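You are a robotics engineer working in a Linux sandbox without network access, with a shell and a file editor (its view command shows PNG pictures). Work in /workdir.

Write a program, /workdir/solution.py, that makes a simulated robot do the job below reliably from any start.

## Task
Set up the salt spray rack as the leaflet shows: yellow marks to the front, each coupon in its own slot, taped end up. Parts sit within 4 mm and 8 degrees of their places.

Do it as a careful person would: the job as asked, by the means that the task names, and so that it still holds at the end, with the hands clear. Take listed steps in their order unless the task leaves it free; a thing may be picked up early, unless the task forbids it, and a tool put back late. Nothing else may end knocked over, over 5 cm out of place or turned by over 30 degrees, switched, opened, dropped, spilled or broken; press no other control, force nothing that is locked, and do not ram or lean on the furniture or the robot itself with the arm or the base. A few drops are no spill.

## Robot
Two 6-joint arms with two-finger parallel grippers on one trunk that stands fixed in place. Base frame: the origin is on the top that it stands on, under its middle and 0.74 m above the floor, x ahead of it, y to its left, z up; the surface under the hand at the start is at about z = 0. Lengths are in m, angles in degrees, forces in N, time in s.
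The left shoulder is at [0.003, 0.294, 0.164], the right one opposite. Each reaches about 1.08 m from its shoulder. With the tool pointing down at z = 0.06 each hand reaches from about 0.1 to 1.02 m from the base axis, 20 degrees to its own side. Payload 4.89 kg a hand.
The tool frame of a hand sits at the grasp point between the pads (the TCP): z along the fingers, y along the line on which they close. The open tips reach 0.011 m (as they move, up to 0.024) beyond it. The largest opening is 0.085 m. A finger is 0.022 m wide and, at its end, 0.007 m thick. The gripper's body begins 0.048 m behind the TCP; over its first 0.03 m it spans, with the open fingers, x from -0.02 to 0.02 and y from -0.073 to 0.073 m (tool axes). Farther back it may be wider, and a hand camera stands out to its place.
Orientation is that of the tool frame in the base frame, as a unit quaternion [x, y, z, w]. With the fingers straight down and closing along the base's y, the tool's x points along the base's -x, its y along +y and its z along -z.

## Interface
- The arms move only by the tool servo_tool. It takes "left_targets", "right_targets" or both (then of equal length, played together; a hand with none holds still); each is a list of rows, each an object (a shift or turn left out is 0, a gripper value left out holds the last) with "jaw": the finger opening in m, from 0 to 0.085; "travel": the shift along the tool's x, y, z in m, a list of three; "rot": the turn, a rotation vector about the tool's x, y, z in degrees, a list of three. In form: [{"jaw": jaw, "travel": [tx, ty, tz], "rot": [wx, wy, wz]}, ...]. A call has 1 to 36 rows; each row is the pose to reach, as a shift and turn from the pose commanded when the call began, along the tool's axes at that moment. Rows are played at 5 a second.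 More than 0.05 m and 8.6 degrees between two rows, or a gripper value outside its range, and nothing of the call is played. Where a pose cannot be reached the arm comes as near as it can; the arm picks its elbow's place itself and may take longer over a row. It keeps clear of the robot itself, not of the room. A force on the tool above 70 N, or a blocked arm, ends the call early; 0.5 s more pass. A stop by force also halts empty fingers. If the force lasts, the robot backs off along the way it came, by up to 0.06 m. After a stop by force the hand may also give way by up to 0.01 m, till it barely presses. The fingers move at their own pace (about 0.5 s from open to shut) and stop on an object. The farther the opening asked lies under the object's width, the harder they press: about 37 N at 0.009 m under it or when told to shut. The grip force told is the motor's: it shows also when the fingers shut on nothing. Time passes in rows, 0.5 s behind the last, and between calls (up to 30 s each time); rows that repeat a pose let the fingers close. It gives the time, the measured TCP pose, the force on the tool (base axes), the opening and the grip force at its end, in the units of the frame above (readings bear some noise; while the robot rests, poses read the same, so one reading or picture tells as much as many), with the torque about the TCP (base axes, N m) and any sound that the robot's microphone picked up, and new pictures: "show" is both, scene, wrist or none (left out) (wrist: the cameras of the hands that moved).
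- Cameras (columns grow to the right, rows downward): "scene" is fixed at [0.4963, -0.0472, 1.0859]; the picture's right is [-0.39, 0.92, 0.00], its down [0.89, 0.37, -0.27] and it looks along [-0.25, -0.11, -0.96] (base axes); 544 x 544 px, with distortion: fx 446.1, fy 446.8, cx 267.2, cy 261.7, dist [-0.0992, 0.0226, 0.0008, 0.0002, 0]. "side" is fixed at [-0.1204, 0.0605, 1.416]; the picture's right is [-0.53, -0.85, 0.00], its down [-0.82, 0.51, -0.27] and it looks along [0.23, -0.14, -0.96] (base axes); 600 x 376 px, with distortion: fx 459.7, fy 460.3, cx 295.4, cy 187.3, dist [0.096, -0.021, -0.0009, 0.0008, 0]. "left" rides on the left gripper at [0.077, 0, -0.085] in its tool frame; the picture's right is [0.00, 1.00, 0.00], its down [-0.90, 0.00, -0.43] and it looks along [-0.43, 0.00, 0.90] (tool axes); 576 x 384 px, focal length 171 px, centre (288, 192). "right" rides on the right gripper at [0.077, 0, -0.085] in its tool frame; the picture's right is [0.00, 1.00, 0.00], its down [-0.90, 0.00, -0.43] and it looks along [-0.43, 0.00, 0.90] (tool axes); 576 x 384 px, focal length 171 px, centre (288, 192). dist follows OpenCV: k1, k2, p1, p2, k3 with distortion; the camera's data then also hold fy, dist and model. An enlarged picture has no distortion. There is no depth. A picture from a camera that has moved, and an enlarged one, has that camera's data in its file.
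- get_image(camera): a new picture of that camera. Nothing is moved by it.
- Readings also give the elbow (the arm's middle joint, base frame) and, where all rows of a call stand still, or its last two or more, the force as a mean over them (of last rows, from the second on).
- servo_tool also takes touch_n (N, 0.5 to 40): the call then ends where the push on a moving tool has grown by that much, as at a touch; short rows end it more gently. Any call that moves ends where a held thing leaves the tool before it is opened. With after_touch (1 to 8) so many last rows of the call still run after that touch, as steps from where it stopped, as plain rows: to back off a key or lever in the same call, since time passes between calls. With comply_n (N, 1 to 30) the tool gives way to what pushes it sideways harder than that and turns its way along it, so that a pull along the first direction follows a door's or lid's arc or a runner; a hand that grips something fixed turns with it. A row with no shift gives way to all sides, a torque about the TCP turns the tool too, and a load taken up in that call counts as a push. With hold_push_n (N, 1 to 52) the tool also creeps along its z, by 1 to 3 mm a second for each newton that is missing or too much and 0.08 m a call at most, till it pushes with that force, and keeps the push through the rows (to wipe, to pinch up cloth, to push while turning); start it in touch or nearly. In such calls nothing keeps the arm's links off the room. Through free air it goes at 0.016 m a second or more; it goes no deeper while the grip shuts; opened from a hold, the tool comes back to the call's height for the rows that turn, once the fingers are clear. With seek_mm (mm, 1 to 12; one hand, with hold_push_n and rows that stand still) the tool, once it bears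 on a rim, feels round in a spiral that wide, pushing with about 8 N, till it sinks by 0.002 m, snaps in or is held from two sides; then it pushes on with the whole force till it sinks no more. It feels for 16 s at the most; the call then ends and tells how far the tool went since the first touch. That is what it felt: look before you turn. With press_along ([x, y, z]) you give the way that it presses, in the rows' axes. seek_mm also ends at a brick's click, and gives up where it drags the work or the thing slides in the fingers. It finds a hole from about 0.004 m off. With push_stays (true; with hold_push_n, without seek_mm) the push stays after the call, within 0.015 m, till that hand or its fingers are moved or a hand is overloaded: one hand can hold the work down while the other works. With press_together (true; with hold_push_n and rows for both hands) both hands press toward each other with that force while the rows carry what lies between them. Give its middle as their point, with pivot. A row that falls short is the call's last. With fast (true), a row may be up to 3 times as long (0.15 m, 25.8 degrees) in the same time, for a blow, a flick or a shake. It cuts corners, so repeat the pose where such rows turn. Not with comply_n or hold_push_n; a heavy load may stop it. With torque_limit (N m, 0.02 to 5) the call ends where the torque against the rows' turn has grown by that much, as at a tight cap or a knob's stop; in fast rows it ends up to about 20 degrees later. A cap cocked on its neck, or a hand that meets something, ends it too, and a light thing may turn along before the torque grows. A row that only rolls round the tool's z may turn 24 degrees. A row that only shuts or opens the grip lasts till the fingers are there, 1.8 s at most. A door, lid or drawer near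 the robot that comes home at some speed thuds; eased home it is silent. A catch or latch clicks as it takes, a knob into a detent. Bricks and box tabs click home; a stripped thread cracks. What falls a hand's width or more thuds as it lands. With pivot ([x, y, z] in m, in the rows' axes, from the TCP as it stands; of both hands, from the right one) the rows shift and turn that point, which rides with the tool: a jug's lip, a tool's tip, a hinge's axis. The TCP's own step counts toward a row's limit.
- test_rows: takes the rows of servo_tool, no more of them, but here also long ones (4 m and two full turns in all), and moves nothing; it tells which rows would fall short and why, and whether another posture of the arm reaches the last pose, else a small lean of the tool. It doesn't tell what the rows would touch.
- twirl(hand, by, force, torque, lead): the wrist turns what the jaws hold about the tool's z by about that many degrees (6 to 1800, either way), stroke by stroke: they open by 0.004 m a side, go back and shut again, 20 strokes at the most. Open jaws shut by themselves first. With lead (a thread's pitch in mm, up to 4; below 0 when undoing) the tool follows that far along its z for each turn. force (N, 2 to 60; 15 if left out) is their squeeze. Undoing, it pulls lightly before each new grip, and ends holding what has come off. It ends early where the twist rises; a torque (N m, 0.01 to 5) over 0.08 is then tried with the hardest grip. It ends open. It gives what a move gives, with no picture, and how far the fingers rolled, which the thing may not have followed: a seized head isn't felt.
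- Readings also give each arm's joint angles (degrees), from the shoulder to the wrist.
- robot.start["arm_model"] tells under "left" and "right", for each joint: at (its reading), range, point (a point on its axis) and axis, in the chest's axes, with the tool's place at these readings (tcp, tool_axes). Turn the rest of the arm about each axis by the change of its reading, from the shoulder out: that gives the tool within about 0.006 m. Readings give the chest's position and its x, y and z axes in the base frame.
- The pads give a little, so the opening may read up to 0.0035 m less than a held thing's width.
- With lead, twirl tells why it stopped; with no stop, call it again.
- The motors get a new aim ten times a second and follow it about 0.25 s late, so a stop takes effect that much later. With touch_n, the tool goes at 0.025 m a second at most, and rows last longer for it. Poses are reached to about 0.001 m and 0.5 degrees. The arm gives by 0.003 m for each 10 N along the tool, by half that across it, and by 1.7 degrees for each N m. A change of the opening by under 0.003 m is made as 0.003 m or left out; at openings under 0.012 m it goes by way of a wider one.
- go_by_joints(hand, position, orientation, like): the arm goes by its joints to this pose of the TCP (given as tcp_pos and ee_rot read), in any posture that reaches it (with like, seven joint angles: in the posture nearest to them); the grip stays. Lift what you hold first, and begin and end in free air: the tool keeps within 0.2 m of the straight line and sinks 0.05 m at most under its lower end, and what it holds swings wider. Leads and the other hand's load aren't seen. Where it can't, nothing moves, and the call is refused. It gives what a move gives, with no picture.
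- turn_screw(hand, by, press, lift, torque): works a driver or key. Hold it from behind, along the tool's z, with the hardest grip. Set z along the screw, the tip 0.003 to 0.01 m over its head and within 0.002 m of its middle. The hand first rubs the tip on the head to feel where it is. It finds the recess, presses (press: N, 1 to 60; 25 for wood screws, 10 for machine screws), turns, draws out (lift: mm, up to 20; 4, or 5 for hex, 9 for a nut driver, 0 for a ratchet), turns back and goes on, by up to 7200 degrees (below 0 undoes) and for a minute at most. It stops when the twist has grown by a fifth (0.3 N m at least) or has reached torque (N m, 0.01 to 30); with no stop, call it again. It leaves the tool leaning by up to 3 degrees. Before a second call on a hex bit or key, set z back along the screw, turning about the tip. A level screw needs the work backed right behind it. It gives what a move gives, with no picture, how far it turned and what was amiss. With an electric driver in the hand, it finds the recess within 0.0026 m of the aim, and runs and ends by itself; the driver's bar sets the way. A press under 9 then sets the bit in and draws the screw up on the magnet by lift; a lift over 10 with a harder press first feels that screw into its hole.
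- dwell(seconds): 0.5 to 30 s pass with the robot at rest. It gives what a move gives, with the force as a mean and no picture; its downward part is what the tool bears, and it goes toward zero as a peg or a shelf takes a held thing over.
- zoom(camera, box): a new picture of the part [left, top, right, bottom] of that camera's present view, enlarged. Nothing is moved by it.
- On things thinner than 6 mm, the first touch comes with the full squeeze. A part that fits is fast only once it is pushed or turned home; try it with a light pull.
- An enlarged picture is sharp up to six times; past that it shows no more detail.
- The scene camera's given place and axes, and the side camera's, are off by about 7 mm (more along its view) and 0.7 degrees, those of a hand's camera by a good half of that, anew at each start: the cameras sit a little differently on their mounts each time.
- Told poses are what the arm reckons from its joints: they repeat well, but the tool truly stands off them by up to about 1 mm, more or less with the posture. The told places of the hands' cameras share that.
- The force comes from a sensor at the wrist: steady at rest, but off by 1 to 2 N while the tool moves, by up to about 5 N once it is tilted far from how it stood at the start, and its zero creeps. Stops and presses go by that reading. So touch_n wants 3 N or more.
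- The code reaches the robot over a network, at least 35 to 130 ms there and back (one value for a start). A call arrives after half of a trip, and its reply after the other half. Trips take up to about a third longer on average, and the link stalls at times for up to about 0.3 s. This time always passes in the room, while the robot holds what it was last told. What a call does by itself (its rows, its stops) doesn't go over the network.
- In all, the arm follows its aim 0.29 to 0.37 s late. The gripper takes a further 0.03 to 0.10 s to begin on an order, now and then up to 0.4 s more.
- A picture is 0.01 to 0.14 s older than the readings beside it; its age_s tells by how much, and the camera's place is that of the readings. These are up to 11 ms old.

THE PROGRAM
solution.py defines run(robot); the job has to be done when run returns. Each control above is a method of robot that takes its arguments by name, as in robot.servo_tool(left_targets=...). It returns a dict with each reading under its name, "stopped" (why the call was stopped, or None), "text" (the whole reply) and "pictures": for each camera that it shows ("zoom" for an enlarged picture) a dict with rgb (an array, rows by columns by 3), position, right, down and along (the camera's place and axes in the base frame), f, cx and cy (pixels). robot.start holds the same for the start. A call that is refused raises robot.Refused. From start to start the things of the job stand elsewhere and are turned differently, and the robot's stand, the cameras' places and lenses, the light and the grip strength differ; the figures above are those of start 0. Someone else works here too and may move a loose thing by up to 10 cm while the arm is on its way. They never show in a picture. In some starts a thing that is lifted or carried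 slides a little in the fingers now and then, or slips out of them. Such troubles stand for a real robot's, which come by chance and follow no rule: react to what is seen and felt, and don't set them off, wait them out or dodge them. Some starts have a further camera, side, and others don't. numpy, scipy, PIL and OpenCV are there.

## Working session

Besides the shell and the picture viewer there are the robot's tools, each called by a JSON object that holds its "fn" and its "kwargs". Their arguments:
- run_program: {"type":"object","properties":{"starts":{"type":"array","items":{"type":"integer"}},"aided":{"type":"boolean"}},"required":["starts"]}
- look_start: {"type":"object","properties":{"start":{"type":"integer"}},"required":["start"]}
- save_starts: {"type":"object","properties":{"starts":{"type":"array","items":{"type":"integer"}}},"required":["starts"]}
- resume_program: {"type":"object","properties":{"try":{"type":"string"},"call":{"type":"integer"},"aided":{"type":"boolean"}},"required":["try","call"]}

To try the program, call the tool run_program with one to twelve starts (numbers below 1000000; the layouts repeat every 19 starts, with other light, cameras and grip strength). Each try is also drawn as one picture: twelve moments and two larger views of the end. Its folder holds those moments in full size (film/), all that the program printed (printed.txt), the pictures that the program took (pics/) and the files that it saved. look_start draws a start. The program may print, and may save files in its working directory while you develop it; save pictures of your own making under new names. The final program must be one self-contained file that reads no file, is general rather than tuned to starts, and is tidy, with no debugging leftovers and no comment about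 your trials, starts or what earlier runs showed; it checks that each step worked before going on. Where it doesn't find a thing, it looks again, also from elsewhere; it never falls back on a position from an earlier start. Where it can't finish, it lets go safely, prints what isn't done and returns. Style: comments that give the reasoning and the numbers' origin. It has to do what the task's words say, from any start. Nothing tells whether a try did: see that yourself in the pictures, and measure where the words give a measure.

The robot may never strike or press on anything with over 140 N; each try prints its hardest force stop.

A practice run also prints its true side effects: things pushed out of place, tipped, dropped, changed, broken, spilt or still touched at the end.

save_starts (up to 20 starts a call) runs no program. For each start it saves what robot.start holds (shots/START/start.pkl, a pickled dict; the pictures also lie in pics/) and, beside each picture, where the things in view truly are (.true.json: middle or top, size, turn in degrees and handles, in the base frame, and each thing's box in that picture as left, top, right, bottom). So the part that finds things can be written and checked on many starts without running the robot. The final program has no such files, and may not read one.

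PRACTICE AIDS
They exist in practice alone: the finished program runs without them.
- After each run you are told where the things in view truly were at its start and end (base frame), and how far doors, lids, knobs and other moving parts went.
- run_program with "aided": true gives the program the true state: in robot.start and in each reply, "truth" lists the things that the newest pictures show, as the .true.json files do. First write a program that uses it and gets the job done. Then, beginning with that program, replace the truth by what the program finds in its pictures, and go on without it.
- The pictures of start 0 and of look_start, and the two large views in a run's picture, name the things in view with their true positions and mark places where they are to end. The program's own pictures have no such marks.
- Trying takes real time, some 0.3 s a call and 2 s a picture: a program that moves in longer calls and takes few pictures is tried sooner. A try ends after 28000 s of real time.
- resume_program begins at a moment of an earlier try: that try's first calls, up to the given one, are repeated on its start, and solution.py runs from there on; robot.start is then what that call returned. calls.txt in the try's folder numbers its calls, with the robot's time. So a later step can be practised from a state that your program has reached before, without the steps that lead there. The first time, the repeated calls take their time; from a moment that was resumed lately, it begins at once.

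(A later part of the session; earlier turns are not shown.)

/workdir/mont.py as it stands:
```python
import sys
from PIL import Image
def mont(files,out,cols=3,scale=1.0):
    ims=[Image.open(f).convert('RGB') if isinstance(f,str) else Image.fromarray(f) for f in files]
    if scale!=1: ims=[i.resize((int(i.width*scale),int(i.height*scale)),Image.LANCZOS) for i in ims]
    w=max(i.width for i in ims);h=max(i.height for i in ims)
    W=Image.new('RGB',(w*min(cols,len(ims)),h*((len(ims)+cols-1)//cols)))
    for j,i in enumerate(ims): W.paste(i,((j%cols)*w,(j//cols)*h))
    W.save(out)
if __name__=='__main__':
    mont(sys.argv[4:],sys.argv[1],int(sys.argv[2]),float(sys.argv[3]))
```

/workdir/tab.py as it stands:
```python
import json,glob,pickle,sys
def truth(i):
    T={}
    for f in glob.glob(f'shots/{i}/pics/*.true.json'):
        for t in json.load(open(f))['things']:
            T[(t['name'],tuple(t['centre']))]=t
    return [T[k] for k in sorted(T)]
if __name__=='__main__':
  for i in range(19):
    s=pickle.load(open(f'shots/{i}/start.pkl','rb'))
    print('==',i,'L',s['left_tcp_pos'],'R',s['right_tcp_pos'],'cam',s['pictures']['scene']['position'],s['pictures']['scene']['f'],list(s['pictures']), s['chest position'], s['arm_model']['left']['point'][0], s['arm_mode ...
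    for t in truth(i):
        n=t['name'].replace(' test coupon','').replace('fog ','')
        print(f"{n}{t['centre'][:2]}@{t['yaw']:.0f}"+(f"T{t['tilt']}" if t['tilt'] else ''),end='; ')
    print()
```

```bash
cd /workdir && cat see.py devtail.py an.sh lg.sh gs.py gs2.py fake.py; ls runs | tail -15
```

```text
# see.py run id id ...: draws logged views with the things as the program had them at the next view
from vd import *
def load(r): return pickle.load(open(f'/workdir/runs/{r}/log.pkl','rb'))
def view(l):
    p=dict(l['pic'],rgb=rgb(l));c=Camera(p);c.error,c.gain=l['cam'];return mkview(l,{l['hand']:c})
def scene(l):
    S=Scene();S.table=l["table"];S.stand.kind=STAND
    for t,(T,k) in zip(S.things,l['things']): t.T,t.known=T,k
    return S
if __name__=='__main__':
    L=load(sys.argv[1]);ims=[]
    for a in sys.argv[2:]:
        i=int(a.rstrip('r'));v=view(L[i]);S=scene(L[i])
        im=draw(v,[] if a.endswith('r') else [(t.look,t.T) for t in S.things if t.T is not None],S.hiding(None));cv2.putText(im,a,(5,20),0,.7,(255,255,255),2);ims.append(im)
    mont(ims,'v/a.png',min(3,len(ims)))


# ======================= development only: logging and injected mishaps =======================
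import pickle as _pk, time as _tm, traceback as _tb, os as _os
np.set_printoptions(precision=1, suppress=True, linewidth=200)
_D = dict(job=None, depth=0, truth={}, pics=[], t0=_tm.time())
_LOG = open(_os.environ.get('DEVLOG', 'log.txt'), 'w')
def _say(*a):
    j = _D['job']; print(f"{j.state['time_s']:6.1f}", ' ' * _D['depth'], *a, file=_LOG, flush=True)
def _kn(n):
    for k in [c.name for c in COUPONS]:
        if n.startswith(k + ' '): return k
    return [k for k in ('stand', 'comb', 'collector', 'rest', 'funnel', 'base', 'leaflet') if k in n][0]
def _err(t):
    if t.T is None: return 'none'
    s = f"{np.round(t.middle() * 1e3).astype(int).tolist()} tilt {angle(t.T[:3, 2], UP):.0f} yaw {yaw_of(t.T):.0f}"
    c = _D['truth'].get(t.name)
    if c:
        x = min(c, key=lambda x: norm(np.array(x['centre']) - t.middle()))
        s += f" ERR {(t.middle() - x['centre']) * 1e3} true tilt {x['tilt']} yaw {x['yaw']:.0f}"
    return s
def _wrap(cls, name, before=None, after=None):
    f = getattr(cls, name)
    def g(self, *a, **k):
        if before: _say(name, before(self, *a, **k)); _D['depth'] += 1
        t = _tm.process_time()
        try: r = f(self, *a, **k)
        finally:
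            if before: _D['depth'] -= 1
        if after:
            s = after(self, r, *a, **k)
            if s: _say(name, '->', s, f'[{_tm.process_time() - t:.0f}s]' if _tm.process_time() - t > 2 else '')
        return r
    setattr(cls, name, g)
_call = Arms.call
def _call2(self, name, **k):
    q0 = {h: self.joints(h) for h in HANDS}; T0 = {h: self.tool(h) for h in HANDS}
    r = _call(self, name, **k); _D['n'] = _D.get('n', 0) + 1; _D['last'] = (q0, T0, k, r.get('text', ''))
    if r.get('truth'):
        tr = {}
        for x in r['truth']: tr.setdefault(_kn(x['name']), []).append(x)
        _D['truth'] = tr
    if r.get('stopped') and 'as was asked' not in r['stopped']: _say('STOP', r['stopped'], f"call {_D['n']}")
    if 'heard' in r.get('text', ''): _say('HEARD', r['text'].split('heard')[1][:30].split('\n')[0])
    return r
Arms.call = _call2
_look = Body.look
def _look2(self, hand, *a, **k):
    v = _look(self, hand, *a, **k); v.id = len(_D['pics'])
    p = {n: x for n, x in self.state['pictures']['zoom'].items()}
    if 'rgb' in p and p['rgb'].size > 100: p['jpg'] = cv2.imencode('.jpg', p.pop('rgb'), [1, 97, cv2.IMWRITE_JPEG_SAMPLING_FACTOR, cv2.IMWRITE_JPEG_SAMPLING_FACTOR_444])[1]
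    c = self.cameras[hand]
    _D['pics'].append(dict(hand=hand, T=self.tool(hand), w=self.jaw(hand), q={h: self.joints(h) for h in HANDS}, pic=p, truth=_D['truth'], call=_D['n'],
                           cam=(c.error, c.gain), things=[(t.T, t.known) for t in self.scene.things], table=self.scene.table))
    return v
Body.look = _look2
_ids = lambda V: str([getattr(v, 'id', -1) for v in V])
_match = Scene.match
def _match2(self, *a, **k):
    r = _match(self, *a, **k); _D['score'] = r[0]; _D['best'] = max(_D.get('best', 0), r[0]); return r
Scene.match = _match2
def _best():
    b = _D.get('best', 0); _D['best'] = 0; return f'{b:.2f}'
def _cams(j): return ' '.join(f"{h} {np.r_[c.error[:3, 3] * 1e3, rotvec(c.error)]}" for h, c in j.cameras.items())
_wrap(Job, 'survey', lambda s: '', lambda s, r: f"table {s.scene.table.round(3).tolist()} {_cams(s)}\n" + '\n'.join(f'          {t.name} {t.known} {_err(t)}' for t in s.scene.things))
_wrap(Job, 'search', lambda s, t: f"{t.name} call {_D['n']}", lambda s, r, t: f'{r} {_err(t)}')
_wrap(Job, 'inspect', lambda s, t: t.name, lambda s, r, t: f'{r} {_err(t)}')
_wrap(Job, 'pick', lambda s, m: f"{m.thing.name} {m.hand} cost {m.cost:.1f} g{m.thing.kind.grasps.index(m.grasp)} w{m.grasp.width * 1e3:.0f} lean {angle(m.pick[:3, 2], -UP):.0f}/{angle(m.put[:3, 2], -UP):.0f} {'' if m.place in s.places else 'DETOUR'} call {_D['n']}", lambda s, r, m: '' if r else 'REPLAN')
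_wrap(Job, 'put', lambda s, p: f"{p.kind.name} {'' if p in s.places else 'ASIDE'} call {_D['n']}", lambda s, r, p: 'filled' if p.filled() else 'NOT FILLED' if p in s.places else '')
_wrap(Planner, 'shove', None, lambda s, m: f'SHOVE {s.thing.name} ' + (f'{m.hand} cost {m.cost:.1f} by {(m.put - m.pick)[:3, 3] * 1e3} lean {angle(m.pick[:3, 2], -UP):.0f}' if m else 'None'))
_wrap(Job, 'post_witness', None, lambda s, r: f'{r} {s.tool(other(s.grip.hand))[:3, 3].round(2).tolist()}')
_wrap(Job, 'recover', lambda s: f"call {_D['n']}")
_wrap(Job, 'check', lambda s: '', lambda s, r: f'{r} lost {[t.name for t in s.scene.lost()]}')
_wrap(Planner, 'detour', None, lambda s, r, *p: f'{s.thing.name} {r and round(r.cost, 1)}')
_wrap(Body, 'drive', None, lambda s, r, h, q, d=True: '' if r or not d else f'NO ROUTE {h} {s.joints(h)} {q}')
_wrap(Scene, 'find', None, lambda s, r, t, V, *a, **k: f'{t.name} {r} {_best()} {_ids(V)} {_err(t) if r else ""}')
_wrap(Scene, 'refit', None, lambda s, r, t, V, *a, **k: f"{t.name} {'ok' if r else 'FAILED'} {_D['score']:.2f} {_ids(V)} {_err(t)}" + _best()[:0])
_review = Scene.review
def _review2(self, V, X):
    k = self.known(); _review(self, V, X); _best()
    g = [t.name for t in k if not t.known]
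    if g: _say('GONE', g, _ids(V))
Scene.review = _review2
_held = Scene.refit_held
def _held2(self, t, tool, V):
    _best(); T0 = t.T; T = _held(self, t, tool, V)
    if T is None: _say('held NOT SEEN', _best(), _ids(V)); return T
    t.T = T; d = (t.middle() - apply(T0, t.look.centre)) @ tool[:3, :3] * 1e3
    _say('held', _best(), _ids(V), 'SLID' if norm(d) > 3 else '', d, rotvec(inv(tool) @ T @ inv(T0) @ tool), _err(t).partition('ERR')[2]); return T
Scene.refit_held = _held2
_anchor = Scene.anchor
def _anchor2(self, v, t):
    T = v.told; _anchor(self, v, t); _say('anchor', t.name, f"{_D['score']:.2f}", (v.told[:3, 3] - T[:3, 3]) * 1e3)
Scene.anchor = _anchor2
_judge = Job.judge
def _judge2(self, t, V):
    T = t.T; r = _judge(self, t, V)
    near = [p for p in self.places if p.kind is t.kind and p.ready() and norm(p.rest()[:3, 3] - T[:3, 3]) < .02]
    if near: _say('judge', r, (apply(T, t.look.centre) - apply(near[0].rest(), t.look.centre)) * 1e3, f'{offset(t.kind, T, near[0].rest())[1]:.1f}')
    return r
Job.judge = _judge2
_line = Arms.line
def _line2(self, hand, T, step=.03, rest=0, touch=None):
    r = _line(self, hand, T, step, rest, touch)
    if touch and (r or step < .003): _say('TOUCH' if step > .003 else 'insert', r, 'short by', f'{norm(self.tool(hand)[:3, 3] - T[:3, 3]) * 1e3:.1f}', f"call {_D['n']}")
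    return r
Arms.line = _line2
_init = Trouble.__init__
def _init2(self, m):
    _init(self, m); _say('TROUBLE', m)
    if 'short' in m:
        q0, T0, k, text = _D['last']; j = _D['job']; h = m.split()[1]; rows = k[h + '_targets']
        Q = solve_arm(h, [T0[h] @ small([*r['travel'], *np.radians(r['rot'])]) for r in rows])
        _say('DETAIL', text[:500].replace('\n', ' | '), '\n from', q0, '\n now', j.joints(h), '\n', np.column_stack([Q, j.space(h).gaps(np.nan_to_num(Q)) * 1e3]))
Trouble.__init__ = _init2

def run(robot):
    j = _D['job'] = Job(robot); _D['n'] = 0
    if 'inject' in globals(): inject(j)
    try: j.run()
    except Exception: _tb.print_exc(limit=-4); _say(_tb.format_exc())
    _say('END', f"calls {_D['n']} pics {len(_D['pics'])} cpu {_tm.process_time():.0f} real {_tm.time() - _D['t0']:.0f}")
    if 'DEVLOG' not in _os.environ: _pk.dump(_D['pics'], open('log.pkl', 'wb'))
#!/bin/bash
# an.sh RUN...: the unusual lines of logs
for r in "$@"; do echo "== $r"; grep -E "TROUBLE|STOP|HEARD|GONE|SLID|NOT |FAILED|REPLAN|DETOUR|ASIDE|TOUCH|NO ROUTE|search |witness|judge False|END|Error|insert (False|True short by (1[0-9]|[2-9][0-9]))" runs/$r/log.txt | sed 's/\[[0-9]*, [0-9]*, [0-9]*, [0-9]*, [0-9]*[0-9, ]*\]/[..]/; s/  */ /g' | cut -c1-${W:-125}; done
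#!/bin/bash
# lg.sh run from to: the log without routine lines
grep -v "refit -> .* ok" runs/$1/log.txt | sed 's/\[[0-9]*, [0-9]*, [0-9]*, [0-9]*, [0-9]*[0-9, ]*\]/[..]/' | awk -v a=${2:-0} -v b=${3:-99999} '$1+0>=a && $1+0<=b && $1 ~ /^[0-9]/' | cut -c1-${W:-150}
# how often a moved or dropped part cannot be taken: gs.py kind n
import sys,os,time
from dev import *
import fake
os.environ['DEVLOG']='/tmp/x.txt';G={'__name__':'x'}
exec(open('solution.py').read(),G);L={k:v for k,v in G.items() if k not in('start','truth','__name__')};fake.__dict__.update(L);globals().update(L)
def world(n,name):
    rng=np.random.default_rng(n);i=100+n
    W,tab=fake.LAYOUT(i)
    class R: pass
    R.start=start(i%19);j=G['_D']['job']=Job(R);s=j.scene;s.table=tab;s.stand.kind=STAND;j.may_swing=True
    for nm,T in W: s.put([t for t in s.things if t.name==nm and not t.known][0],T)
    ks=[k for k,p in enumerate(j.places) if p.kind.name==name or name=='coupon' and p.kind in COUPONS];k=rng.choice(ks)
    for p in j.places[:k]:
        p.part=[t for t in s.known(*[q.part for q in j.places]) if t.kind is p.kind][0];s.put(p.part,p.rest())
    p=j.places[k];t=[t for t in s.known(*[q.part for q in j.places]) if t.kind is p.kind][0]
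    a,b=t.middle(),p.goal()[:3,3];sol=s.obstacles(t)+FIXED
    def ok(T):
        P=apply(T,np.vstack([t.look.spot,t.look.rim]));return min(x.distance(P).min() for x in sol)>.0005 and P[:,0].max()<tab[1] and P[:,0].min()>tab[0] and P[:,1].min()>tab[2]
    rests=t.kind.rests[:1] if t.kind is COMB else t.kind.rests[-1:]
    while True:
        X=a+rng.uniform()**2*(b-a)+rng.normal(0,.04,3);T=flat(*X[:2],rng.uniform(0,360))@rests[0]
        if ok(T): break
    if t.kind.round:
        d=turn('z',rng.uniform(0,360))[:3,0]*.002
        for _ in range(rng.integers(60)):
            if not ok(pose(d)@T): break
            T=pose(d)@T
    s.put(t,T);return j,t,[p]
def one(a):
    j,t,own=world(*a);P=Planner(j,t,j.failed);t0=time.time()
    m=P.direct(t.T,own) or P.detour(own)
    r='ok' if m else 'NONE'
    if not m and hasattr(P,'shove') and P.shove(): r='SHOVE'
    if m and m.cost>14: r='dear'
    near=min([(min(x.distance(apply(t.T,t.look.spot)).min() for x in o.solids()),o.name) for o in j.scene.known(t)]+[(min(x.distance(apply(t.T,t.look.spot)).min() for x in S),n) for n,S in(('mast',MAST),('foot',FEET['left']+FEET['right']))])
    return r,a[0],near[1],round(near[0]*1e3),t.middle().round(2).tolist(),round(time.time()-t0)
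if __name__=='__main__':
    from multiprocessing import Pool
    for name in sys.argv[2:]:
        with Pool(2) as p: R=p.map(one,[(n,name) for n in range(int(sys.argv[1]))],1)
        print(name,Counter(r[0] for r in R));[print('  ',*r) for r in R if r[0] not in('ok','dear')];sys.stdout.flush()
from gs import *
from multiprocessing import Pool
A=[(n,'funnel') for n in(30,35,129,147)]+[(n,'collector') for n in(0,13,41,61,63,70)]+[(97,'coupon')]+[(n,'comb') for n in(52,55,77,90,104,112,116)]
with Pool(2) as p:
    for a,r in zip(A,p.map(one,A,1)): print(a[1],*r)
# a kinematic stand-in for the robot with perfect sight, to check plans without the simulator
from dev import *
import sys,time,os
def go(arg):
    i,seed=arg;G={'__name__':'x'};os.environ['DEVLOG']=f'/workdir/v/fake{i}_{seed}.txt'
    exec(compile(open('solution.py').read(),'solution.py','exec'),G);globals().update({k:v for k,v in G.items() if k not in('start','truth','__name__')})
    class Fake:
        class Refused(Exception): pass
        def __init__(s,i):
            s.start=start(i);s.st={k:v for k,v in s.start.items() if k not in('pictures','truth')};s.width=None
        def servo_tool(s,**k):
            for h in HANDS:
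                if h+'_targets' in k:
                    rows=k[h+'_targets'];assert len(rows)<=36
                    T0=pose(s.st[h+'_tcp_pos'],Rotation.from_quat(s.st[h+'_ee_rot']).as_matrix());last=np.eye(4)
                    for r in rows:
                        D=small([*r.get('travel',(0,0,0)),*np.radians(r.get('rot',(0,0,0)))]);g=gap(last,D);assert g[0]<=.05 and g[1]<=8.6,g;last=D
                        if 'jaw' in r: s.st[h+'_gripper_width']=s.width if s.width and r['jaw']<s.width else r['jaw']
                    T=T0@last;s.st[h+'_tcp_pos']=T[:3,3];s.st[h+'_ee_rot']=Rotation.from_matrix(T[:3,:3]).as_quat();q=solve_arm(h,T)[0]
                    if np.isnan(q).any():
                        lo,hi=G['Q_LOW'].copy(),G['Q_HIGH'].copy();G['Q_LOW']-=4;G['Q_HIGH']+=4;q=solve_arm(h,T)[0];G['Q_LOW'][:]=lo;G['Q_HIGH'][:]=hi;assert not np.isnan(q).any()
                    s.st[h+'_joint angles']=np.insert(q,2,0);s.st['time_s']+=.5+len(rows)*.2
            return dict(s.st,stopped=None)
        def dwell(s,**k): return dict(s.st,stopped=None)
    f=Fake(i%19);tr=truth(i%19);COLOURS=[k.name for k in COUPONS];W=[(G['_kn'](t['name']),flat(*t['centre'][:2],t['yaw'],t['foot_top_z'][0])) for t in tr]
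    cs=[T for n,T in W if n in COLOURS]
    if not any(n=='stand' for n,T in W): W.append(('stand',flat(*np.mean([T[:2,3] for T in cs],0),yaw_of(cs[0]))))
    rest=[T for n,T in W if n=='rest'];tab=TABLES[i%19]
    if i>=100: W,tab=LAYOUT(i)
    def look(s,h,points=None,margin=.015):
        G['_D']['pics'].append(0);c=s.cameras[h];T=s.tool(h)@MOUNT;b=c.part(None if points is None else apply(inv(T),points),margin);z=576/(b[2]-b[0])
        p=dict(f=171*z,cx=(288-b[0])*z,cy=(192-b[1])*z,right=T[:3,0],down=T[:3,1],along=T[:3,2],rgb=np.zeros((384,576,3),'u1'))
        return View(p,c,s.tool(h),arm_solids(h,s.joints(h),[],.01)[:-1]+MAST+arm_solids(other(h),s.joints(other(h)),[],.01))
    Body.look=look;G['table_extent']=lambda v:tab;G['calibrate']=lambda *a:None
    Scene.match=lambda s,t,T,*a,**k:Match(G['_D'].update(score=.7) or .7,T,.7,100);Scene.tell_ends=lambda *a:None;Scene.refit_held=lambda s,t,*a:t.T;Scene.anchor=Scene.review=Scene.line_up=Camera.whiten=lambda *a:None
    def find(s,t,*a,**k):
        if t.T is not None and (t.name not in COLOURS or abs(t.T[2,3]-.009)>1e-4): s.put(t,t.T);return True
        for n,T in W:
            if n==t.name and all(not o.known or norm(o.T[:3,3]-T[:3,3])>.001 for o in s.things): s.put(t,T);return True
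        return False
    Scene.find=find;Scene.sort_coupons=lambda s,v:(setattr(s.stand,'kind',STAND),[find(s,t) for t in s.lost()])
    pk=Job.pick
    def pick(s,m):
        f.width=m.grasp.width
        return pk(s,m)
    Job.pick=pick;ln=Arms.line
    def line(s,h,T,step=.03,rest=0,touch=None):
        if step==.002: ln(s,h,pose(.007*unit(s.tool(h)[:3,3]-T[:3,3]))@T);return True
        return ln(s,h,T,step,rest,touch)
    Arms.line=line
    if seed: SCRAMBLE(G,seed)
    t=time.time();out=[];G['print']=lambda *a,**k:print(*a,**k) if 'file' in k else out.append(' '.join(map(str,a)))
    G['run'](f);L=open(os.environ['DEVLOG']).read().split('\n')
    picks=' '.join(f"{w[2][:4]}:{w[3][0]}{w[5]}"+('F' if w[7]=='w4' else '')+('D' if 'DETOUR' in w else '') for w in map(str.split,L) if len(w)>6 and w[1]=='pick')
    print(i,seed,f"{time.time()-t:.0f}s {f.st['time_s']:.0f}",picks,dict(Counter(o for o in out if 'set up' not in o)),[l.split()[3] for l in L if 'post_witness' in l],flush=True)
TABLES=pickle.load(open('tables.pkl','rb'))
def LAYOUT(i):
    rng=np.random.default_rng(i);U=rng.uniform;N=rng.normal
    while True:
        _,far,yr,_=TABLES[i%19];c=yr+.667;q=np.delete(start(i%19)['left_joint angles'],2);W=[];S=[]
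        def add(k,gen,room=.025):
            for _ in range(60):
                T=gen();P=apply(T,np.vstack([k.look.rim,k.look.spot]));P[:,2]=.005
                if min(norm(P[:,:2]-(ARM_FOOT*MIRROR[h])[:2]).min() for h in HANDS)<.105 or norm(P[:,:2]).min()<.065 or P[:,0].min()<-.04: continue
                if k is not LEAFLET and (P[:,0].max()>far-.08 or P[:,1].min()<yr+.08 or P[:,1].max()>yr+1.26): continue
                if any(cv2.pointPolygonTest(h,tuple(map(float,p[:2])),True)>-room for h in S for p in P[::3]): continue
                Q=apply(T,[(a,b,0) for a in(-.21,.21) for b in(-.097,.097)]) if k is LEAFLET else P
                S.append(cv2.convexHull(Q[:,:2].astype('f4')));W.append((k.name,T));return True
            return False
        ok=add(REST,lambda:flat(far-.34,yr+.365,-90)) and add(LEAFLET,lambda:flat(far-.15+N()*.015,c+.04+N()*.07,-91+N()*6),.01)
        ok=ok and add(BASE,lambda:flat(U(.13,.37),c+N()*.06,-90+N()*6 if U()<.6 else U(-180,180)))
        ok=ok and add(STAND,lambda:flat(U(.14,.4),c+.31+N()*.05,-90+U(-38,38)))
        if not ok: continue
        T=W[-1][1]
        Ls,rs=link_spheres(skeleton('left',q)[1])
        if clearance([s.moved(T) for s in FULL_STAND.solids],Ls[:,SHOULDER],(rs+BULGE)[SHOULDER])[0]<0: continue
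        for k,H in zip(rng.permutation(6),HOLDERS): W.append((COUPONS[k].name,T@H))
        if all(add(k,lambda:flat(U(0,.6),U(yr+.13,c+.15),U(-180,180))) for k in (COMB,COMB,COLLECTOR,COLLECTOR,FUNNEL,FUNNEL)):
            return W,np.array([-.05,far,yr,yr+1.335])
def SCRAMBLE(G,seed):
    # after the survey, lays one part down somewhere at random near its way to the rack
    Job=G['Job'];adv=Job.advance;rng=np.random.default_rng(seed);which=rng.integers(12);st={'n':0}
    def advance(s,places):
        if sum(p.filled() for p in s.places)==which and not st['n']:
            st['n']=1;t=[t for t in s.scene.known(*[p.part for p in s.places]) if t.kind is places[0].kind][0];a,b=t.middle(),places[0].goal()[:3,3]
            rests=t.kind.rests+([pose((0,0,.026))@turn('x',180)] if t.kind is COMB else [])
            for _ in range(500):
                X=a+rng.uniform()*(b-a)+rng.normal(0,.04,3);R=rests[rng.integers(len(rests))];T=flat(*X[:2],rng.uniform(0,360))@R
                P=apply(T,t.look.spot)
                if min(x.distance(P).min() for x in s.scene.obstacles(t)+FIXED)>.001 and P[:,0].max()<s.scene.table[1] and P[:,0].min()>s.scene.table[0]: s.scene.put(t,T);G['_say']('SCRAMBLED',t.name,T.round(2).tolist());break
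        return adv(s,places)
    Job.advance=advance
if __name__=='__main__':
    from multiprocessing import Pool
    args=[tuple(map(int,(a+':0').split(':')[:2])) for a in sys.argv[1:]]
    with Pool(2,maxtasksperchild=1) as p: p.map(go,args,1)
023_start31337
023_start777001
023_start77777
023_start888888
023_start9999
024_start3800
024_start3801
024_start3803
024_start3804
024_start3807
024_start3809
024_start3814
024_start3816
024_start3817
024_start5702
```

```bash
cd /workdir && cat cal1.py cal2.py cal3.py lf2.py lf3.py
```

```text
from lf2 import *
def truecal(L,h):
    # camera error with all standing things at their true places, from every view of the run
    l=next(l for l in L[::-1] if l['hand']==h);c=Camera(dict(l['pic'],rgb=rgb(l)));c.error,c.gain=l['cam'];c0=c.error.copy()
    items=[]
    for l in L[2:]:
        if l['hand']!=h: continue
        W=[Th(k,tpose(t)) for k,ts in l['truth'].items() for t in ts if t['tilt']<1 and t['foot_top_z'][0]<.005 and k!='leaflet']
        items.append((mkview(l,{h:c}),W))
    items=items[:60]
    for reach in (.008,.004,.004,.002,.002,.001):
        E=[e for v,W in items for w in W for e in [Edges(v,w.look,w.T,[s for o in W if o is not w for s in o.solids()],reach)] if len(e.X)]
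        J=np.vstack([np.hstack([-e.slopes(e.view.T)*MOUNT_SLACK,e.slopes(np.eye(4))[:,:3]*.001]) for e in E])
        z=align(E,J,reach,1);c.error=c.error@small(z[:6]*MOUNT_SLACK)
        for v,W in items:
            for w in W: w.T=pose(z[6:]*.001)@w.T
    return c0,c.error,len(items)
f=lambda T:np.r_[T[:3,3]*1e3,rotvec(T)].round(1).tolist()
if __name__=='__main__':
  for r in sys.argv[1:]:
    L=load(r);k=next(i for i,l in enumerate(L) if l['things'][-1][0] is not None)
    for h in HANDS:
        a,b,n=truecal(L,h);print(r,h,'views',sum(l['hand']==h for l in L[:k]),n,'used',f(a),'diff',f(inv(b)@a),flush=True)
from cal1 import *
L=load('024_start3817');k=next(i for i,l in enumerate(L) if l['things'][-1][0] is not None)
for i,l in enumerate(L[:k+1]):
    if l['hand']=='left': print(i,f(l['cam'][0]),(l['T']@MOUNT)[:3,3].round(2),l['pic']['f'].__round__())
L,V,C,S,tr=survey('024_start3817');V=V+C
S.stand.kind=FULL_STAND
for t in S.things[10:]: t.known=False
cam=next(v.camera for v in V if v.l['hand']=='left')
for i in range(3):
    calibrate(S.known(),V,S.hiding);print(f(cam.error))
e0=cam.error.copy()
def sc(): return [round(float(np.mean([agreement(t.look,t.T,[v for v in V if v.camera is cam],S.hiding(t))[1]])),2) for t in S.known()]
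print(sc())
cam.error=e0@shift(0,-.003,.0034);print(sc())
for i in range(2):
    calibrate(S.known(),V,S.hiding);print(f(cam.error),sc())
from cal1 import *
L=load(sys.argv[1]);h=sys.argv[2]
for i,l in enumerate(L[:int(sys.argv[3])]):
    if l['hand']!=h or i<2: continue
    c=Camera(dict(l['pic'],rgb=rgb(l)));c.error,c.gain=L[-1]['cam'] if L[-1]['hand']==h else next(m for m in L[::-1] if m['hand']==h)['cam']
    v=mkview(l,{h:c});e0=c.error.copy()
    W=[Th(k,tpose(t)) for k,ts in l['truth'].items() for t in ts if t['tilt']<1 and t['foot_top_z'][0]<.02 and k!='leaflet']
    P=slack((5,5,5),(0,0,0))
    try:
      for reach in (.008,.004,.002,.001):
        E=[e for w in W for e in [Edges(v,w.look,w.T,[s for o in W if o is not w for s in o.solids()],reach)] if len(e.X)]
        z=align(E,np.vstack([-e.slopes(v.T)*P for e in E]),reach,12);c.error=c.error@small(z*P)
    except ValueError: continue
    d=(c.error-e0)[:3,3]*1e3
    print(i,'cam',d.round(1),'world',(v.T[:3,:3]@d).round(1),'q',l['q'][h].round(),'z',round(v.T[2,3],2),sum(len(e.X) for e in E),round(np.mean([agreement(w.look,w.T,[v],[])[1] for w in W if agreement(w.look,w.T,[v],[])[0]>20] or [0]),2))
from see import *
import re
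def survey(r):
    L=load(r);t=open(f'runs/{r}/log.txt').read()
    n=int(t.split('find -> leaflet')[1].split(']')[0].split(',')[-1])+1
    # first picture after the survey holds the calibrated state
    k=next(i for i,l in enumerate(L) if l['things'][-1][0] is not None)
    cams={}
    for h in HANDS:
        l=next(l for l in L[k:] if l['hand']==h);p=dict(l['pic'],rgb=rgb(l));c=Camera(p);c.error,c.gain=l['cam'];cams[h]=c
    V=[mkview(l,cams) for l in L[:n]];C=[mkview(l,cams) for l in L[n:k]]
    tr=L[0]['truth'].get('leaflet') or next(l['truth']['leaflet'] for l in L if l['truth'].get('leaflet'))
    return L,V,C,scene(L[k]),tr[0]
if __name__=='__main__':
  for r in sys.argv[1:]:
    L,V,C,S,tr=survey(r);t=S.leaflet
    def e(T): return ((apply(T,t.look.centre)-tr['centre'])@T[:3,:3]*1e3).round(0)
    print(r,len(V),len(C),e(t.T))
    for d in np.arange(-.09,.091,.015):
        t0=time.time();m=S.match(t,t.T@shift(d),V,None,reach=.012);print('  ',round(d*1e3),e(m.T),round(m.score,3),round(m.edges,3),round(m.shown),round(time.time()-t0,1))
from lf2 import *
for r in sys.argv[1:]:
    try: L,V,C,S0,tr=survey(r)
    except Exception as x: print(r,'skip',x); continue
    for v in V: v.camera.error=np.eye(4)
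    S=Scene();S.table=S0.table;t0=time.time();S.take_stock(V)
    truth={}
    for l in L[:len(V)]:
        for k,x in l['truth'].items(): truth.setdefault(k,[]).extend(x)
    out=[]
    for t in S.things[:10]:
        if not t.known: out.append(t.name+' LOST');continue
        if t.name not in truth: continue
        x=min(truth[t.name],key=lambda x:norm(np.array(x['centre'])-t.middle()))
        d=((t.middle()-x['centre'])@t.T[:3,:3]*1e3)[:2]+((0,21.5) if t.name=='leaflet' else 0)
        out.append(f"{t.name[:4]} {norm(d):.1f}")
    print(r,f'{time.time()-t0:.0f}s',' '.join(out),flush=True)
```

```bash
cd /workdir && export OMP_NUM_THREADS=1 && cat vd.py dev.py && head -40 runs/024_start3817/log.txt | cut -c1-200 && python3 cal2.py
```

```text
# vision development helpers
from dev import *
import time,sys,os
for f in sorted(glob.glob('/workdir/src/*.py')): exec(compile(open(f).read(),f,'exec'))
KINDS={k.name:k for k in (LEAFLET,BASE,STAND,REST,COMB,FUNNEL,COLLECTOR,*COUPONS)};LOOKS={n:k.look for n,k in KINDS.items()};COLOURS=[k.name for k in COUPONS]
RUNS=['006_start%d'%i for i in (0,1,4,5,6,7,10,11,13,15,18,22)]+['005_start12','005_start3']
def kname(n):
    for k in COLOURS:
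        if n.startswith(k+' '): return k
    return [k for k in ('stand','comb','collector','rest','funnel','base','leaflet') if k in n][0]
def tpose(t):
    k=kname(t['name']);c=t['centre']
    if t['tilt']>2: return None
    return flat(c[0],c[1],t['yaw'],t['foot_top_z'][0])
def mkview(l,cams):
    h=l['hand'];sp=hand_spheres(l['w'])
    rob=[Solid(l['T']@shift(*s[:3]),(0,0,0),s[3],True) for s in sp[:-3]]+arm_solids(h,l['q'][h],[],.01)[:7]+arm_solids(other(h),l['q'][other(h)],hand_spheres(OPEN),.01)+MAST
    v=View(dict(l['pic'],rgb=rgb(l)),cams[h],l['T'],rob);v.l=l;return v
def draw(v,items,solids=(),gain=1.25):
    im=np.clip(v.rgb*gain,0,255).astype('u1').copy()
    for look,T in items:
        e=Edges(v,look,T,list(solids),.001)
        if len(e.X):
            ok=np.max(e.merit*np.exp(-.5*(e.offset/1.3)**2),1)/e.full
            for u,o in zip(v.project(e.X),ok): cv2.circle(im,tuple((u*16).round().astype(int)),14,(0,255,0) if o>.4 else (255,0,255),-1,cv2.LINE_AA,4)
    return im
def whitebal(L,cams):
    for h in HANDS:
        px=np.vstack([rgb(l)[::4,::4].reshape(-1,3) for l in L if l['hand']==h and l['tag'].startswith('survey')]).astype(float)
        c=colour(px);m=(c[:,0]<-.4)&(c[:,1]>.1)&(c[:,2]>4.1)
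        cams[h].gain=TABLE_RGB/np.median(px[m],0)
class Th:
    def __init__(s,name,T): s.name=name;s.look=LOOKS[name];s.T=T
    def solids(s): return [x.moved(s.T) for x in s.look.solids]
def err(c): return np.r_[c.error[:3,3]*1e3,rotvec(c.error)].round(2)
def world0(L):
    W=[]
    for l in L:
        if not l['tag'].startswith('survey'): break
        for t in l['truth']:
            T=tpose(t);k=kname(t['name'])
            if T is not None and not any(w.name==k and norm(w.T[:3,3]-T[:3,3])<.01 for w in W): W.append(Th(k,T))
    return W
def hider(W): return lambda t:[s for w in W if w is not t and norm(w.T[:2,3]-t.T[:2,3])<.3+w.look.size for s in w.solids()]
def calibrated(r):
    L=loadlog(r);c=pickle.load(open(f'runs/{r}/cal.pkl','rb'));cams={h:Camera() for h in HANDS}
    for h in HANDS: cams[h].error,cams[h].gain=c['cams'][h]
    return L,cams,c
import pickle,numpy as np,cv2,json,glob
from PIL import Image
from scipy.spatial.transform import Rotation as Ro
from mont import mont
from tab import truth
np.set_printoptions(precision=4,suppress=True,linewidth=160)
def start(i): return pickle.load(open(f'/workdir/shots/{i}/start.pkl','rb'))
def proj(p,X):
    X=np.asarray(X,float);d=X-p['position']
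    z=d@p['along'];x=d@p['right']/z;y=d@p['down']/z
    if p.get('dist') is not None:
        k1,k2,p1,p2,k3=p['dist'];r=x*x+y*y;g=1+r*(k1+r*(k2+r*k3))
        x,y=x*g+2*p1*x*y+p2*(r+2*x*x),y*g+p1*(r+2*y*y)+2*p2*x*y
    return np.stack([p['cx']+p['f']*x,p['cy']+p.get('fy',p['f'])*y],-1),z
def ortho(p,z=0,x0=-0.25,x1=0.9,y0=-1.0,y1=1.0,res=0.002):
    xs=np.arange(x1,x0,-res);ys=np.arange(y1,y0,-res)
    X=np.stack(np.broadcast_arrays(xs[:,None],ys[None],z),-1)
    uv,d=proj(p,X);uv[d<0.01]=-9
    return cv2.remap(p['rgb'],uv[...,0].astype('f')-.5,uv[...,1].astype('f')-.5,cv2.INTER_LINEAR)
def loadpic(f):
    p=json.load(open(f.replace('.png','.json')));p={k:(np.array(v) if isinstance(v,list) else v) for k,v in p.items()};p['rgb']=np.array(Image.open(f).convert('RGB'));return p
def plane(p,T,x0,x1,y0,y1,res,grid=0.01):
    xs=np.arange(x0,x1,res);ys=np.arange(y1,y0,-res)
    X=np.stack(np.broadcast_arrays(xs[None],ys[:,None],0.),-1)@T[:3,:3].T+T[:3,3]
    uv,d=proj(p,X);uv[d<0.01]=-9
    im=cv2.remap(p['rgb'],uv[...,0].astype('f')-.5,uv[...,1].astype('f')-.5,cv2.INTER_CUBIC)
    im=np.clip(im*1.5,0,255).astype('u1')
    if grid:
      for x in np.arange(np.ceil(x0/grid),x1/grid)*grid:
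        c=int(round((x-x0)/res));im[:8,c:c+1]=(255,255,0);im[::6,c:c+1]=(255,255,0);cv2.putText(im,f'{x*1000:.0f}',(c+2,18),0,.33,(255,255,255))
      for y in np.arange(np.ceil(y0/grid),y1/grid)*grid:
        c=int(round((y1-y)/res));im[c:c+1,:8]=(255,255,0);im[c:c+1,::6]=(255,255,0);cv2.putText(im,f'{y*1000:.0f}',(2,c-2),0,.33,(255,255,255))
    return im
def loadlog(d):
    L=pickle.load(open(f'/workdir/runs/{d}/log.pkl','rb'))
    return L
def rgb(l): return cv2.imdecode(l['pic']['jpg'],1)
   0.0  survey 
  37.9   find -> funnel True 0.40 [0, 1, 2, 3, 4, 5, 6, 7, 8, 9, 10] [312, 75, 36] tilt 0 yaw 0 ERR [-2.8  0.7  0. ] true tilt 0 yaw 10 
  37.9   find -> funnel True 0.32 [0, 1, 2, 3, 4, 5, 6, 7, 8, 9, 10] [132, 76, 36] tilt 0 yaw 0 ERR [-4.9  1.7  0. ] true tilt 0 yaw -53 
  37.9   find -> leaflet True 0.60 [0, 1, 2, 3, 4, 5, 6, 7, 8, 9, 10] [577, 36, 130] tilt 0 yaw -88 [5s]
  37.9   find -> base True 0.39 [0, 1, 2, 3, 4, 5, 6, 7, 8, 9, 10] [169, 247, 17] tilt 0 yaw 5 ERR [-1.8  1.5  0. ] true tilt 0 yaw 5 [8s]
  37.9   find -> stand True 0.63 [0, 1, 2, 3, 4, 5, 6, 7, 8, 9, 10] [394, 493, 40] tilt 0 yaw 66 ERR [-1.   2.8 29.6] true tilt 0 yaw -114 [7s]
  37.9   find -> rest True 0.49 [0, 1, 2, 3, 4, 5, 6, 7, 8, 9, 10] [409, -158, 17] tilt 0 yaw 90 ERR [-1.3  1.8  0. ] true tilt 0 yaw -90 [4s]
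  37.9   find -> comb True 0.50 [0, 1, 2, 3, 4, 5, 6, 7, 8, 9, 10] [286, -238, 13] tilt 0 yaw -101 ERR [-1.2  1.6  0.2] true tilt 0 yaw -101 
  37.9   find -> comb True 0.48 [0, 1, 2, 3, 4, 5, 6, 7, 8, 9, 10] [18, -116, 13] tilt 0 yaw 135 ERR [-1.2  0.4  0.2] true tilt 0 yaw 135 
  37.9   find -> collector True 0.42 [0, 1, 2, 3, 4, 5, 6, 7, 8, 9, 10] [271, -113, 37] tilt 0 yaw 0 ERR [-1.   1.  -0.8] true tilt 0 yaw 41 
  37.9   find -> collector True 0.34 [0, 1, 2, 3, 4, 5, 6, 7, 8, 9, 10] [257, -9, 37] tilt 0 yaw 0 ERR [-1.7  0.8 -0.8] true tilt 0 yaw -143 
 146.1   drive -> NO ROUTE right [  -0.2  -20.1   95.2   75.4   89.9 -115.1] [   0.   -20.    70.    50.    90.  -115.1] 
 146.1   drive -> NO ROUTE right [  -0.2  -20.1   95.2   75.4   89.9 -115.1] [ -30.   -40.    90.    50.    90.  -115.1] 
 257.6   refit -> red ok 0.51 [24, 25, 26, 27, 28, 29, 30, 31] [393, 402, 42] tilt 0 yaw 66 ERR [-0.3 -0.2 -0.2] true tilt 0 yaw -114 
 257.6   refit -> purple ok 0.38 [24, 25, 26, 27, 28, 29, 30, 31] [364, 505, 42] tilt 1 yaw 66 ERR [0.1 0.6 0.2] true tilt 0 yaw -114 
 257.6   refit -> black ok 0.42 [24, 25, 26, 27, 28, 29, 30, 31] [398, 580, 42] tilt 1 yaw 66 ERR [-0.1  1.  -0. ] true tilt 0 yaw -114 
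 257.6   refit -> nickel ok 0.42 [24, 25, 26, 27, 28, 29, 30, 31] [459, 552, 42] tilt 1 yaw 66 ERR [-0.7  0.6 -0.4] true tilt 0 yaw -114 
 257.6   refit -> brass ok 0.46 [24, 25, 26, 27, 28, 29, 30, 31] [426, 476, 42] tilt 0 yaw 66 ERR [-0.1 -0.6 -0.3] true tilt 0 yaw -114 
 257.6   refit -> green ok 0.44 [24, 25, 26, 27, 28, 29, 30, 31] [331, 430, 42] tilt 0 yaw 66 ERR [-0.3  0.8  0.4] true tilt 0 yaw -114 
 257.6  survey -> table [-0.085, 0.74, -0.525, 0.81] left [-1.7  1.5  0.6  0.1  0.1 -0.2] right [ 0.3  1.8 -5.9 -0.3  0.1  0. ]
          leaflet True [577, 36, 130] tilt 0 yaw -88
          base True [171, 245, 17] tilt 0 yaw 5 ERR [-0.3  0.2  0. ] true tilt 0 yaw 5
          stand True [395, 491, 10] tilt 0 yaw 66 ERR [-0.   0.6 -0.1] true tilt 0 yaw -114
          rest True [409, -161, 17] tilt 0 yaw 90
          comb True [286, -241, 13] tilt 0 yaw -101 ERR [-1.1 -1.1  0.2] true tilt 0 yaw -101
          comb True [18, -116, 13] tilt 0 yaw 135 ERR [-0.8 -0.3  0.2] true tilt 0 yaw 135
          funnel True [314, 75, 36] tilt 0 yaw 0 ERR [-0.5  0.8  0. ] true tilt 0 yaw 10
          funnel True [136, 74, 36] tilt 0 yaw -4 ERR [-0.9  0.5  0. ] true tilt 0 yaw -53
          collector True [271, -114, 37] tilt 0 yaw 1 ERR [-1.  -0.5 -0.8] true tilt 0 yaw 41
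          collector True [258, -10, 37] tilt 0 yaw 0 ERR [-1.3 -0.1 -0.8] true tilt 0 yaw -143
          red True [393, 402, 42] tilt 0 yaw 66 ERR [-0.3 -0.2 -0.2] true tilt 0 yaw -114
          purple True [364, 505, 42] tilt 1 yaw 66 ERR [0.1 0.6 0.2] true tilt 0 yaw -114
          black True [398, 580, 42] tilt 1 yaw 66 ERR [-0.1  1.  -0. ] true tilt 0 yaw -114
          nickel True [459, 552, 42] tilt 1 yaw 66 ERR [-0.7  0.6 -0.4] true tilt 0 yaw -114
          brass True [426, 476, 42] tilt 0 yaw 66 ERR [-0.1 -0.6 -0.3] true tilt 0 yaw -114
          green True [331, 430, 42] tilt 0 yaw 66 ERR [-0.3  0.8  0.4] true tilt 0 yaw -114 [116s]
 257.6  pick comb right cost 2.2 g3 w58 lean 0/0  call 91
 280.4   refit -> comb ok 0.78 [33] [287, -241, 13] tilt 0 yaw -101 ERR [-0.  -0.5 -0.1] true tilt 0 yaw -101 
 293.4   refit -> comb ok 0.74 [33, 34] [287, -240, 13] tilt 0 yaw -101 ERR [ 0.  -0.5 -0.3] true tilt 0 yaw -101 
 298.0   held 0.68 [35]  [ 0. -0.  0.] [0. 0. 0.]  [-0.1 -0.3  0.1] true tilt 0 yaw -101
0 [0.0, 0.0, 0.0, 0.0, 0.0, 0.0] [0.37 0.47 0.48] 171
2 [0.0, 0.0, 0.0, 0.0, 0.0, 0.0] [0.38 0.34 0.44] 311
3 [0.0, 0.0, 0.0, 0.0, 0.0, 0.0] [0.45 0.58 0.56] 347
7 [0.0, 0.0, 0.0, 0.0, 0.0, 0.0] [0.28 0.54 0.46] 358
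8 [0.0, 0.0, 0.0, 0.0, 0.0, 0.0] [0.58 0.51 0.34] 290
9 [0.0, 0.0, 0.0, 0.0, 0.0, 0.0] [0.37 0.41 0.52] 276
14 [0.8, -1.8, 2.4, -0.1, -0.2, -0.3] [0.26 0.64 0.42] 417
15 [0.8, -1.8, 2.4, -0.1, -0.2, -0.3] [0.66 0.28 0.55] 333
16 [0.8, -1.8, 2.4, -0.1, -0.2, -0.3] [-0.06  0.17  0.47] 284
17 [0.8, -1.8, 2.4, -0.1, -0.2, -0.3] [0.03 0.12 0.49] 308
18 [0.8, -1.8, 2.4, -0.1, -0.2, -0.3] [ 0.68 -0.1   0.46] 293
19 [0.8, -1.8, 2.4, -0.1, -0.2, -0.3] [ 0.02 -0.18  0.52] 281
20 [0.8, -1.8, 2.4, -0.1, -0.2, -0.3] [ 0.22 -0.26  0.32] 292
21 [0.8, -1.8, 2.4, -0.1, -0.2, -0.3] [0.02 0.68 0.54] 485
22 [0.8, -1.8, 2.4, -0.1, -0.2, -0.3] [-0.    0.58  0.54] 318
28 [-1.6, 2.6, 1.0, 0.3, 0.1, -0.2] [0.23 0.41 0.29] 294
29 [-1.6, 2.6, 1.0, 0.3, 0.1, -0.2] [0.29 0.12 0.29] 326
30 [-1.6, 2.6, 1.0, 0.3, 0.1, -0.2] [0.42 0.32 0.31] 381
31 [-1.6, 2.6, 1.0, 0.3, 0.1, -0.2] [0.53 0.6  0.31] 470
[-1.3, 1.3, 0.5, 0.1, 0.1, -0.2]
[-1.3, 1.3, 0.5, 0.1, 0.1, -0.2]
[-1.3, 1.3, 0.5, 0.1, 0.1, -0.2]
[0.53, 0.41, 0.36, 0.48, 0.44, 0.46, 0.47, 0.45, 0.42, 0.4]
[0.53, 0.37, 0.33, 0.33, 0.31, 0.41, 0.47, 0.4, 0.36, 0.37]
[-1.3, 1.3, 0.5, 0.1, 0.1, -0.2] [0.53, 0.41, 0.36, 0.48, 0.44, 0.46, 0.47, 0.45, 0.42, 0.4]
[-1.3, 1.3, 0.5, 0.1, 0.1, -0.2] [0.53, 0.41, 0.36, 0.48, 0.44, 0.46, 0.47, 0.45, 0.42, 0.4]
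```

```bash
cd /workdir && export OMP_NUM_THREADS=1 && python3 cal3.py 024_start3817 left 60; python3 cal3.py 024_start3817 right 60
```

```text
2 cam [-3.1 -0.9  2.7] world [ 1.6 -3.5 -1.8] q [-26.  -9. 103.  55.  66.  13.] z 0.44 1215 0.63
3 cam [0.3 0.2 6.2] world [ 0.3 -1.1 -6.1] q [ -26.  -15.   91.   83.  105. -117.] z 0.55 622 0.44
7 cam [-1.   0.8  3.8] world [-1.  -1.6 -3.5] q [-28. -25. 108.  65. 116. -75.] z 0.46 69 0.62
8 cam [ 3.7 -0.9  2.6] world [ 2.2 -3.7 -1.7] q [ -28.    5.   88.   66.   71. -160.] z 0.34 1647 0.46
9 cam [-3.1 -1.1  0.4] world [ 0.5 -3.3 -0.1] q [-26.  -4.  84.  40.  87.   3.] z 0.52 1282 0.52
15 cam [2.5 2.1 5. ] world [-2.5 -2.5 -4.8] q [ -7.  -4.  92. 115.  69. 159.] z 0.55 150 0.69
16 cam [ 3.  -2.7  3.4] world [-0.2  1.1 -5.2] q [ 81. -46. 115.  90. 108.  98.] z 0.47 1182 0.58
17 cam [-0.5 -0.5  5.5] world [-1.5  0.6 -5.3] q [ 88. -22.  99.  73.  95. -85.] z 0.48 805 0.54
18 cam [1.1 0.5 2.7] world [-1.9  0.6 -2.2] q [ 30.  37.  35.  70.  96. 165.] z 0.46 472 0.56
19 cam [ 1.2 -3.4  4. ] world [-0.9  2.9 -4.4] q [76. 26. 40. 49. 98. 70.] z 0.52 2011 0.47
20 cam [ 1.6 -1.   2.4] world [ 2.1  1.2 -2. ] q [ 69.  26.  79. 134. 124.  54.] z 0.32 123 0.58
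22 cam [-1.9 -1.2  1. ] world [ 0.4 -2.  -1.3] q [-111.  -37.  106.   68.  121.  -59.] z 0.54 90 0.61
28 cam [-1.5  1.7  1.2] world [ 1.3 -2.2  0.2] q [-33. -30. 131.  69.  79. -57.] z 0.29 712 0.39
29 cam [ 0.7 -3.3  2.2] world [-3.4 -0.1 -2.1] q [ 21.  -3. 112.  75.  94.  67.] z 0.29 445 0.6
30 cam [-0.2 -3.1  2.6] world [-2.6  1.2 -2.9] q [  2.   2. 107.  91. 118.  19.] z 0.31 752 0.47
31 cam [-0.3  0.4  2.1] world [-0.4 -1.5 -1.4] q [-26.  17.  86.  70.  94. -80.] z 0.31 950 0.46
40 cam [ 0.2 -2.   3.2] world [-1.7 -1.5 -3. ] q [ 64.   5. 130. 145.  62. 111.] z 0.23 200 0.69
41 cam [ 0.3 -1.8  2.7] world [-1.7 -1.2 -2.6] q [ 64.   5. 130. 145.  62. 111.] z 0.23 192 0.75
42 cam [ 0.6 -2.   2.6] world [-2.  -1.1 -2.4] q [ 70.  21. 129. 163.  63. 118.] z 0.14 106 0.68
44 cam [-2.4 -2.2  4.7] world [-2.6  2.3 -4.6] q [ 47. -23. 146.  99. 108. -33.] z 0.2 193 0.38
45 cam [-0.8 -2.1  3.8] world [-1.   2.3 -3.7] q [ 47. -23. 146.  99. 108. -33.] z 0.2 498 0.35
46 cam [-2.  -2.2  4.6] world [-2.2  2.4 -4.4] q [ 47. -18. 148. 104. 108. -33.] z 0.17 158 0.48
47 cam [-1.8 -2.2  4.2] world [-2.   2.4 -4. ] q [ 48. -16. 149. 108. 108. -33.] z 0.16 137 0.46
49 cam [-2.2 -2.3  4.7] world [-2.4  2.5 -4.6] q [ 48. -18. 148. 105. 108. -32.] z 0.17 157 0.46
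51 cam [-2.1 -2.6  4.3] world [-2.3  2.7 -4.2] q [ 47. -20. 149. 105. 108. -34.] z 0.17 158 0.45
53 cam [-0.7 -2.3  2.1] world [-0.9  2.3 -1.9] q [ 52. -19. 138.  94. 106. -30.] z 0.23 465 0.5
54 cam [-0.1 -2.9  2.8] world [-1.   2.1 -3.3] q [ 55. -20. 131.  96. 104.  19.] z 0.26 521 0.55
55 cam [ 0.4 -1.1  2.9] world [-1.2  0.6 -2.8] q [ 33.  -7. 123.  83.  88. -71.] z 0.24 506 0.53
56 cam [ 2.1 -1.7  2.4] world [-2.4  0.4 -2.7] q [ 50. -11. 123.  80. 101. 163.] z 0.2 487 0.6
4 cam [-0.7  0.6  0.7] world [ 0.9  0.  -0.7] q [ 39.  22.  53.  46. 102. -16.] z 0.52 1048 0.64
5 cam [-0.2  0.5  0.6] world [ 0.5  0.3 -0.7] q [ 38.  10.  65.  47. 107. -18.] z 0.55 783 0.59
6 cam [-0.8 -0.1 -0.5] world [ 0.9 -0.3  0.1] q [ 39.  33.  35.  70.  63. -59.] z 0.5 1120 0.54
10 cam [-0.  -0.2 -0.1] world [ 0.1 -0.1 -0.1] q [  39.   -3.   95.   75.   57. -113.] z 0.38 713 0.67
11 cam [-0.8  0.4  0.8] world [ 0.4  0.5 -1. ] q [ 34.  14.  89.  88. 122. -84.] z 0.38 175 0.64
12 cam [-0.3 -0.3 -0.9] world [0.9 0.3 0.1] q [  57.   16.   75.   52.   80. -110.] z 0.36 465 0.65
13 cam [-0.1 -0.  -0. ] world [0.1 0.1 0.1] q [  41.   38.   67.  138.   56. -115.] z 0.34 677 0.56
24 cam [-0.2 -0.5 -0.1] world [ 0.4 -0.1 -0.3] q [ 55.  18.  88. 106.  68. -89.] z 0.29 701 0.49
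25 cam [-0.5  0.8 -0.7] world [ 0.4 -0.3  1.1] q [ 73.  10. 104. 134.  97.  18.] z 0.29 407 0.65
26 cam [0.2 0.2 0. ] world [ 0.2 -0.1  0.1] q [ 62.  36.  75. 144.  93. 110.] z 0.31 746 0.57
27 cam [ 0.3 -0.3 -0.2] world [ 0.4 -0.1 -0.1] q [  42.   41.   72.  132.   47. -164.] z 0.27 692 0.59
32 cam [ 0.4 -0.2  0.7] world [ 0.2  0.4 -0.7] q [ 11. -27. 144. 118.  90.  22.] z 0.21 459 0.57
33 cam [ 0.5  0.1 -0.3] world [0.  0.5 0.3] q [ 11. -27. 144. 118.  90.  22.] z 0.21 223 0.79
34 cam [ 0.4  0.2 -0.4] world [0.1 0.4 0.4] q [ 11. -11. 154. 142.  90.  22.] z 0.12 198 0.73
35 cam [-0.7 -0.1 -1.1] world [-0.6 -0.5  0.9] q [ 11. -20. 150. 130.  90.  22.] z 0.16 33 0.0
36 cam [-0.4  0.2 -0.3] world [0.3 0.1 0.3] q [ 66.  33.  86. 120.  90. -30.] z 0.18 182 0.5
37 cam [-0.4  0.2 -0.3] world [0.4 0.1 0.4] q [ 66.  33.  86. 120.  90. -30.] z 0.18 374 0.52
38 cam [-0.2 -0.1 -0.2] world [ 0.2 -0.2  0.2] q [ 66.  35.  88. 122.  90. -30.] z 0.15 184 0.48
39 cam [-0.8  0.2 -0.8] world [ 0.8 -0.1  0.8] q [ 66.  31.  85. 116.  90. -29.] z 0.21 457 0.57
48 cam [-0.4  0.3 -1.2] world [1.2 0.2 0.4] q [  44.   38.   68.   67.   48. -141.] z 0.18 343 0.58
50 cam [-0.3  0.4 -1.2] world [1.2 0.1 0.6] q [  44.   38.   68.   67.   48. -141.] z 0.18 363 0.57
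52 cam [-0.3  0.3 -1.1] world [1.1 0.2 0.5] q [  44.   38.   68.   67.   48. -141.] z 0.18 367 0.55
57 cam [-0.5  0.4 -0.4] world [0.5 0.3 0.6] q [ 73.  28.  89. 117.  90. -23.] z 0.21 963 0.53
58 cam [-0.6  0.4 -0.4] world [0.6 0.2 0.5] q [ 73.  28.  89. 117.  90. -23.] z 0.21 421 0.55
59 cam [-0.3  0.4 -0.1] world [0.3 0.3 0.2] q [ 72.  33.  92. 125.  90. -23.] z 0.14 306 0.49
```

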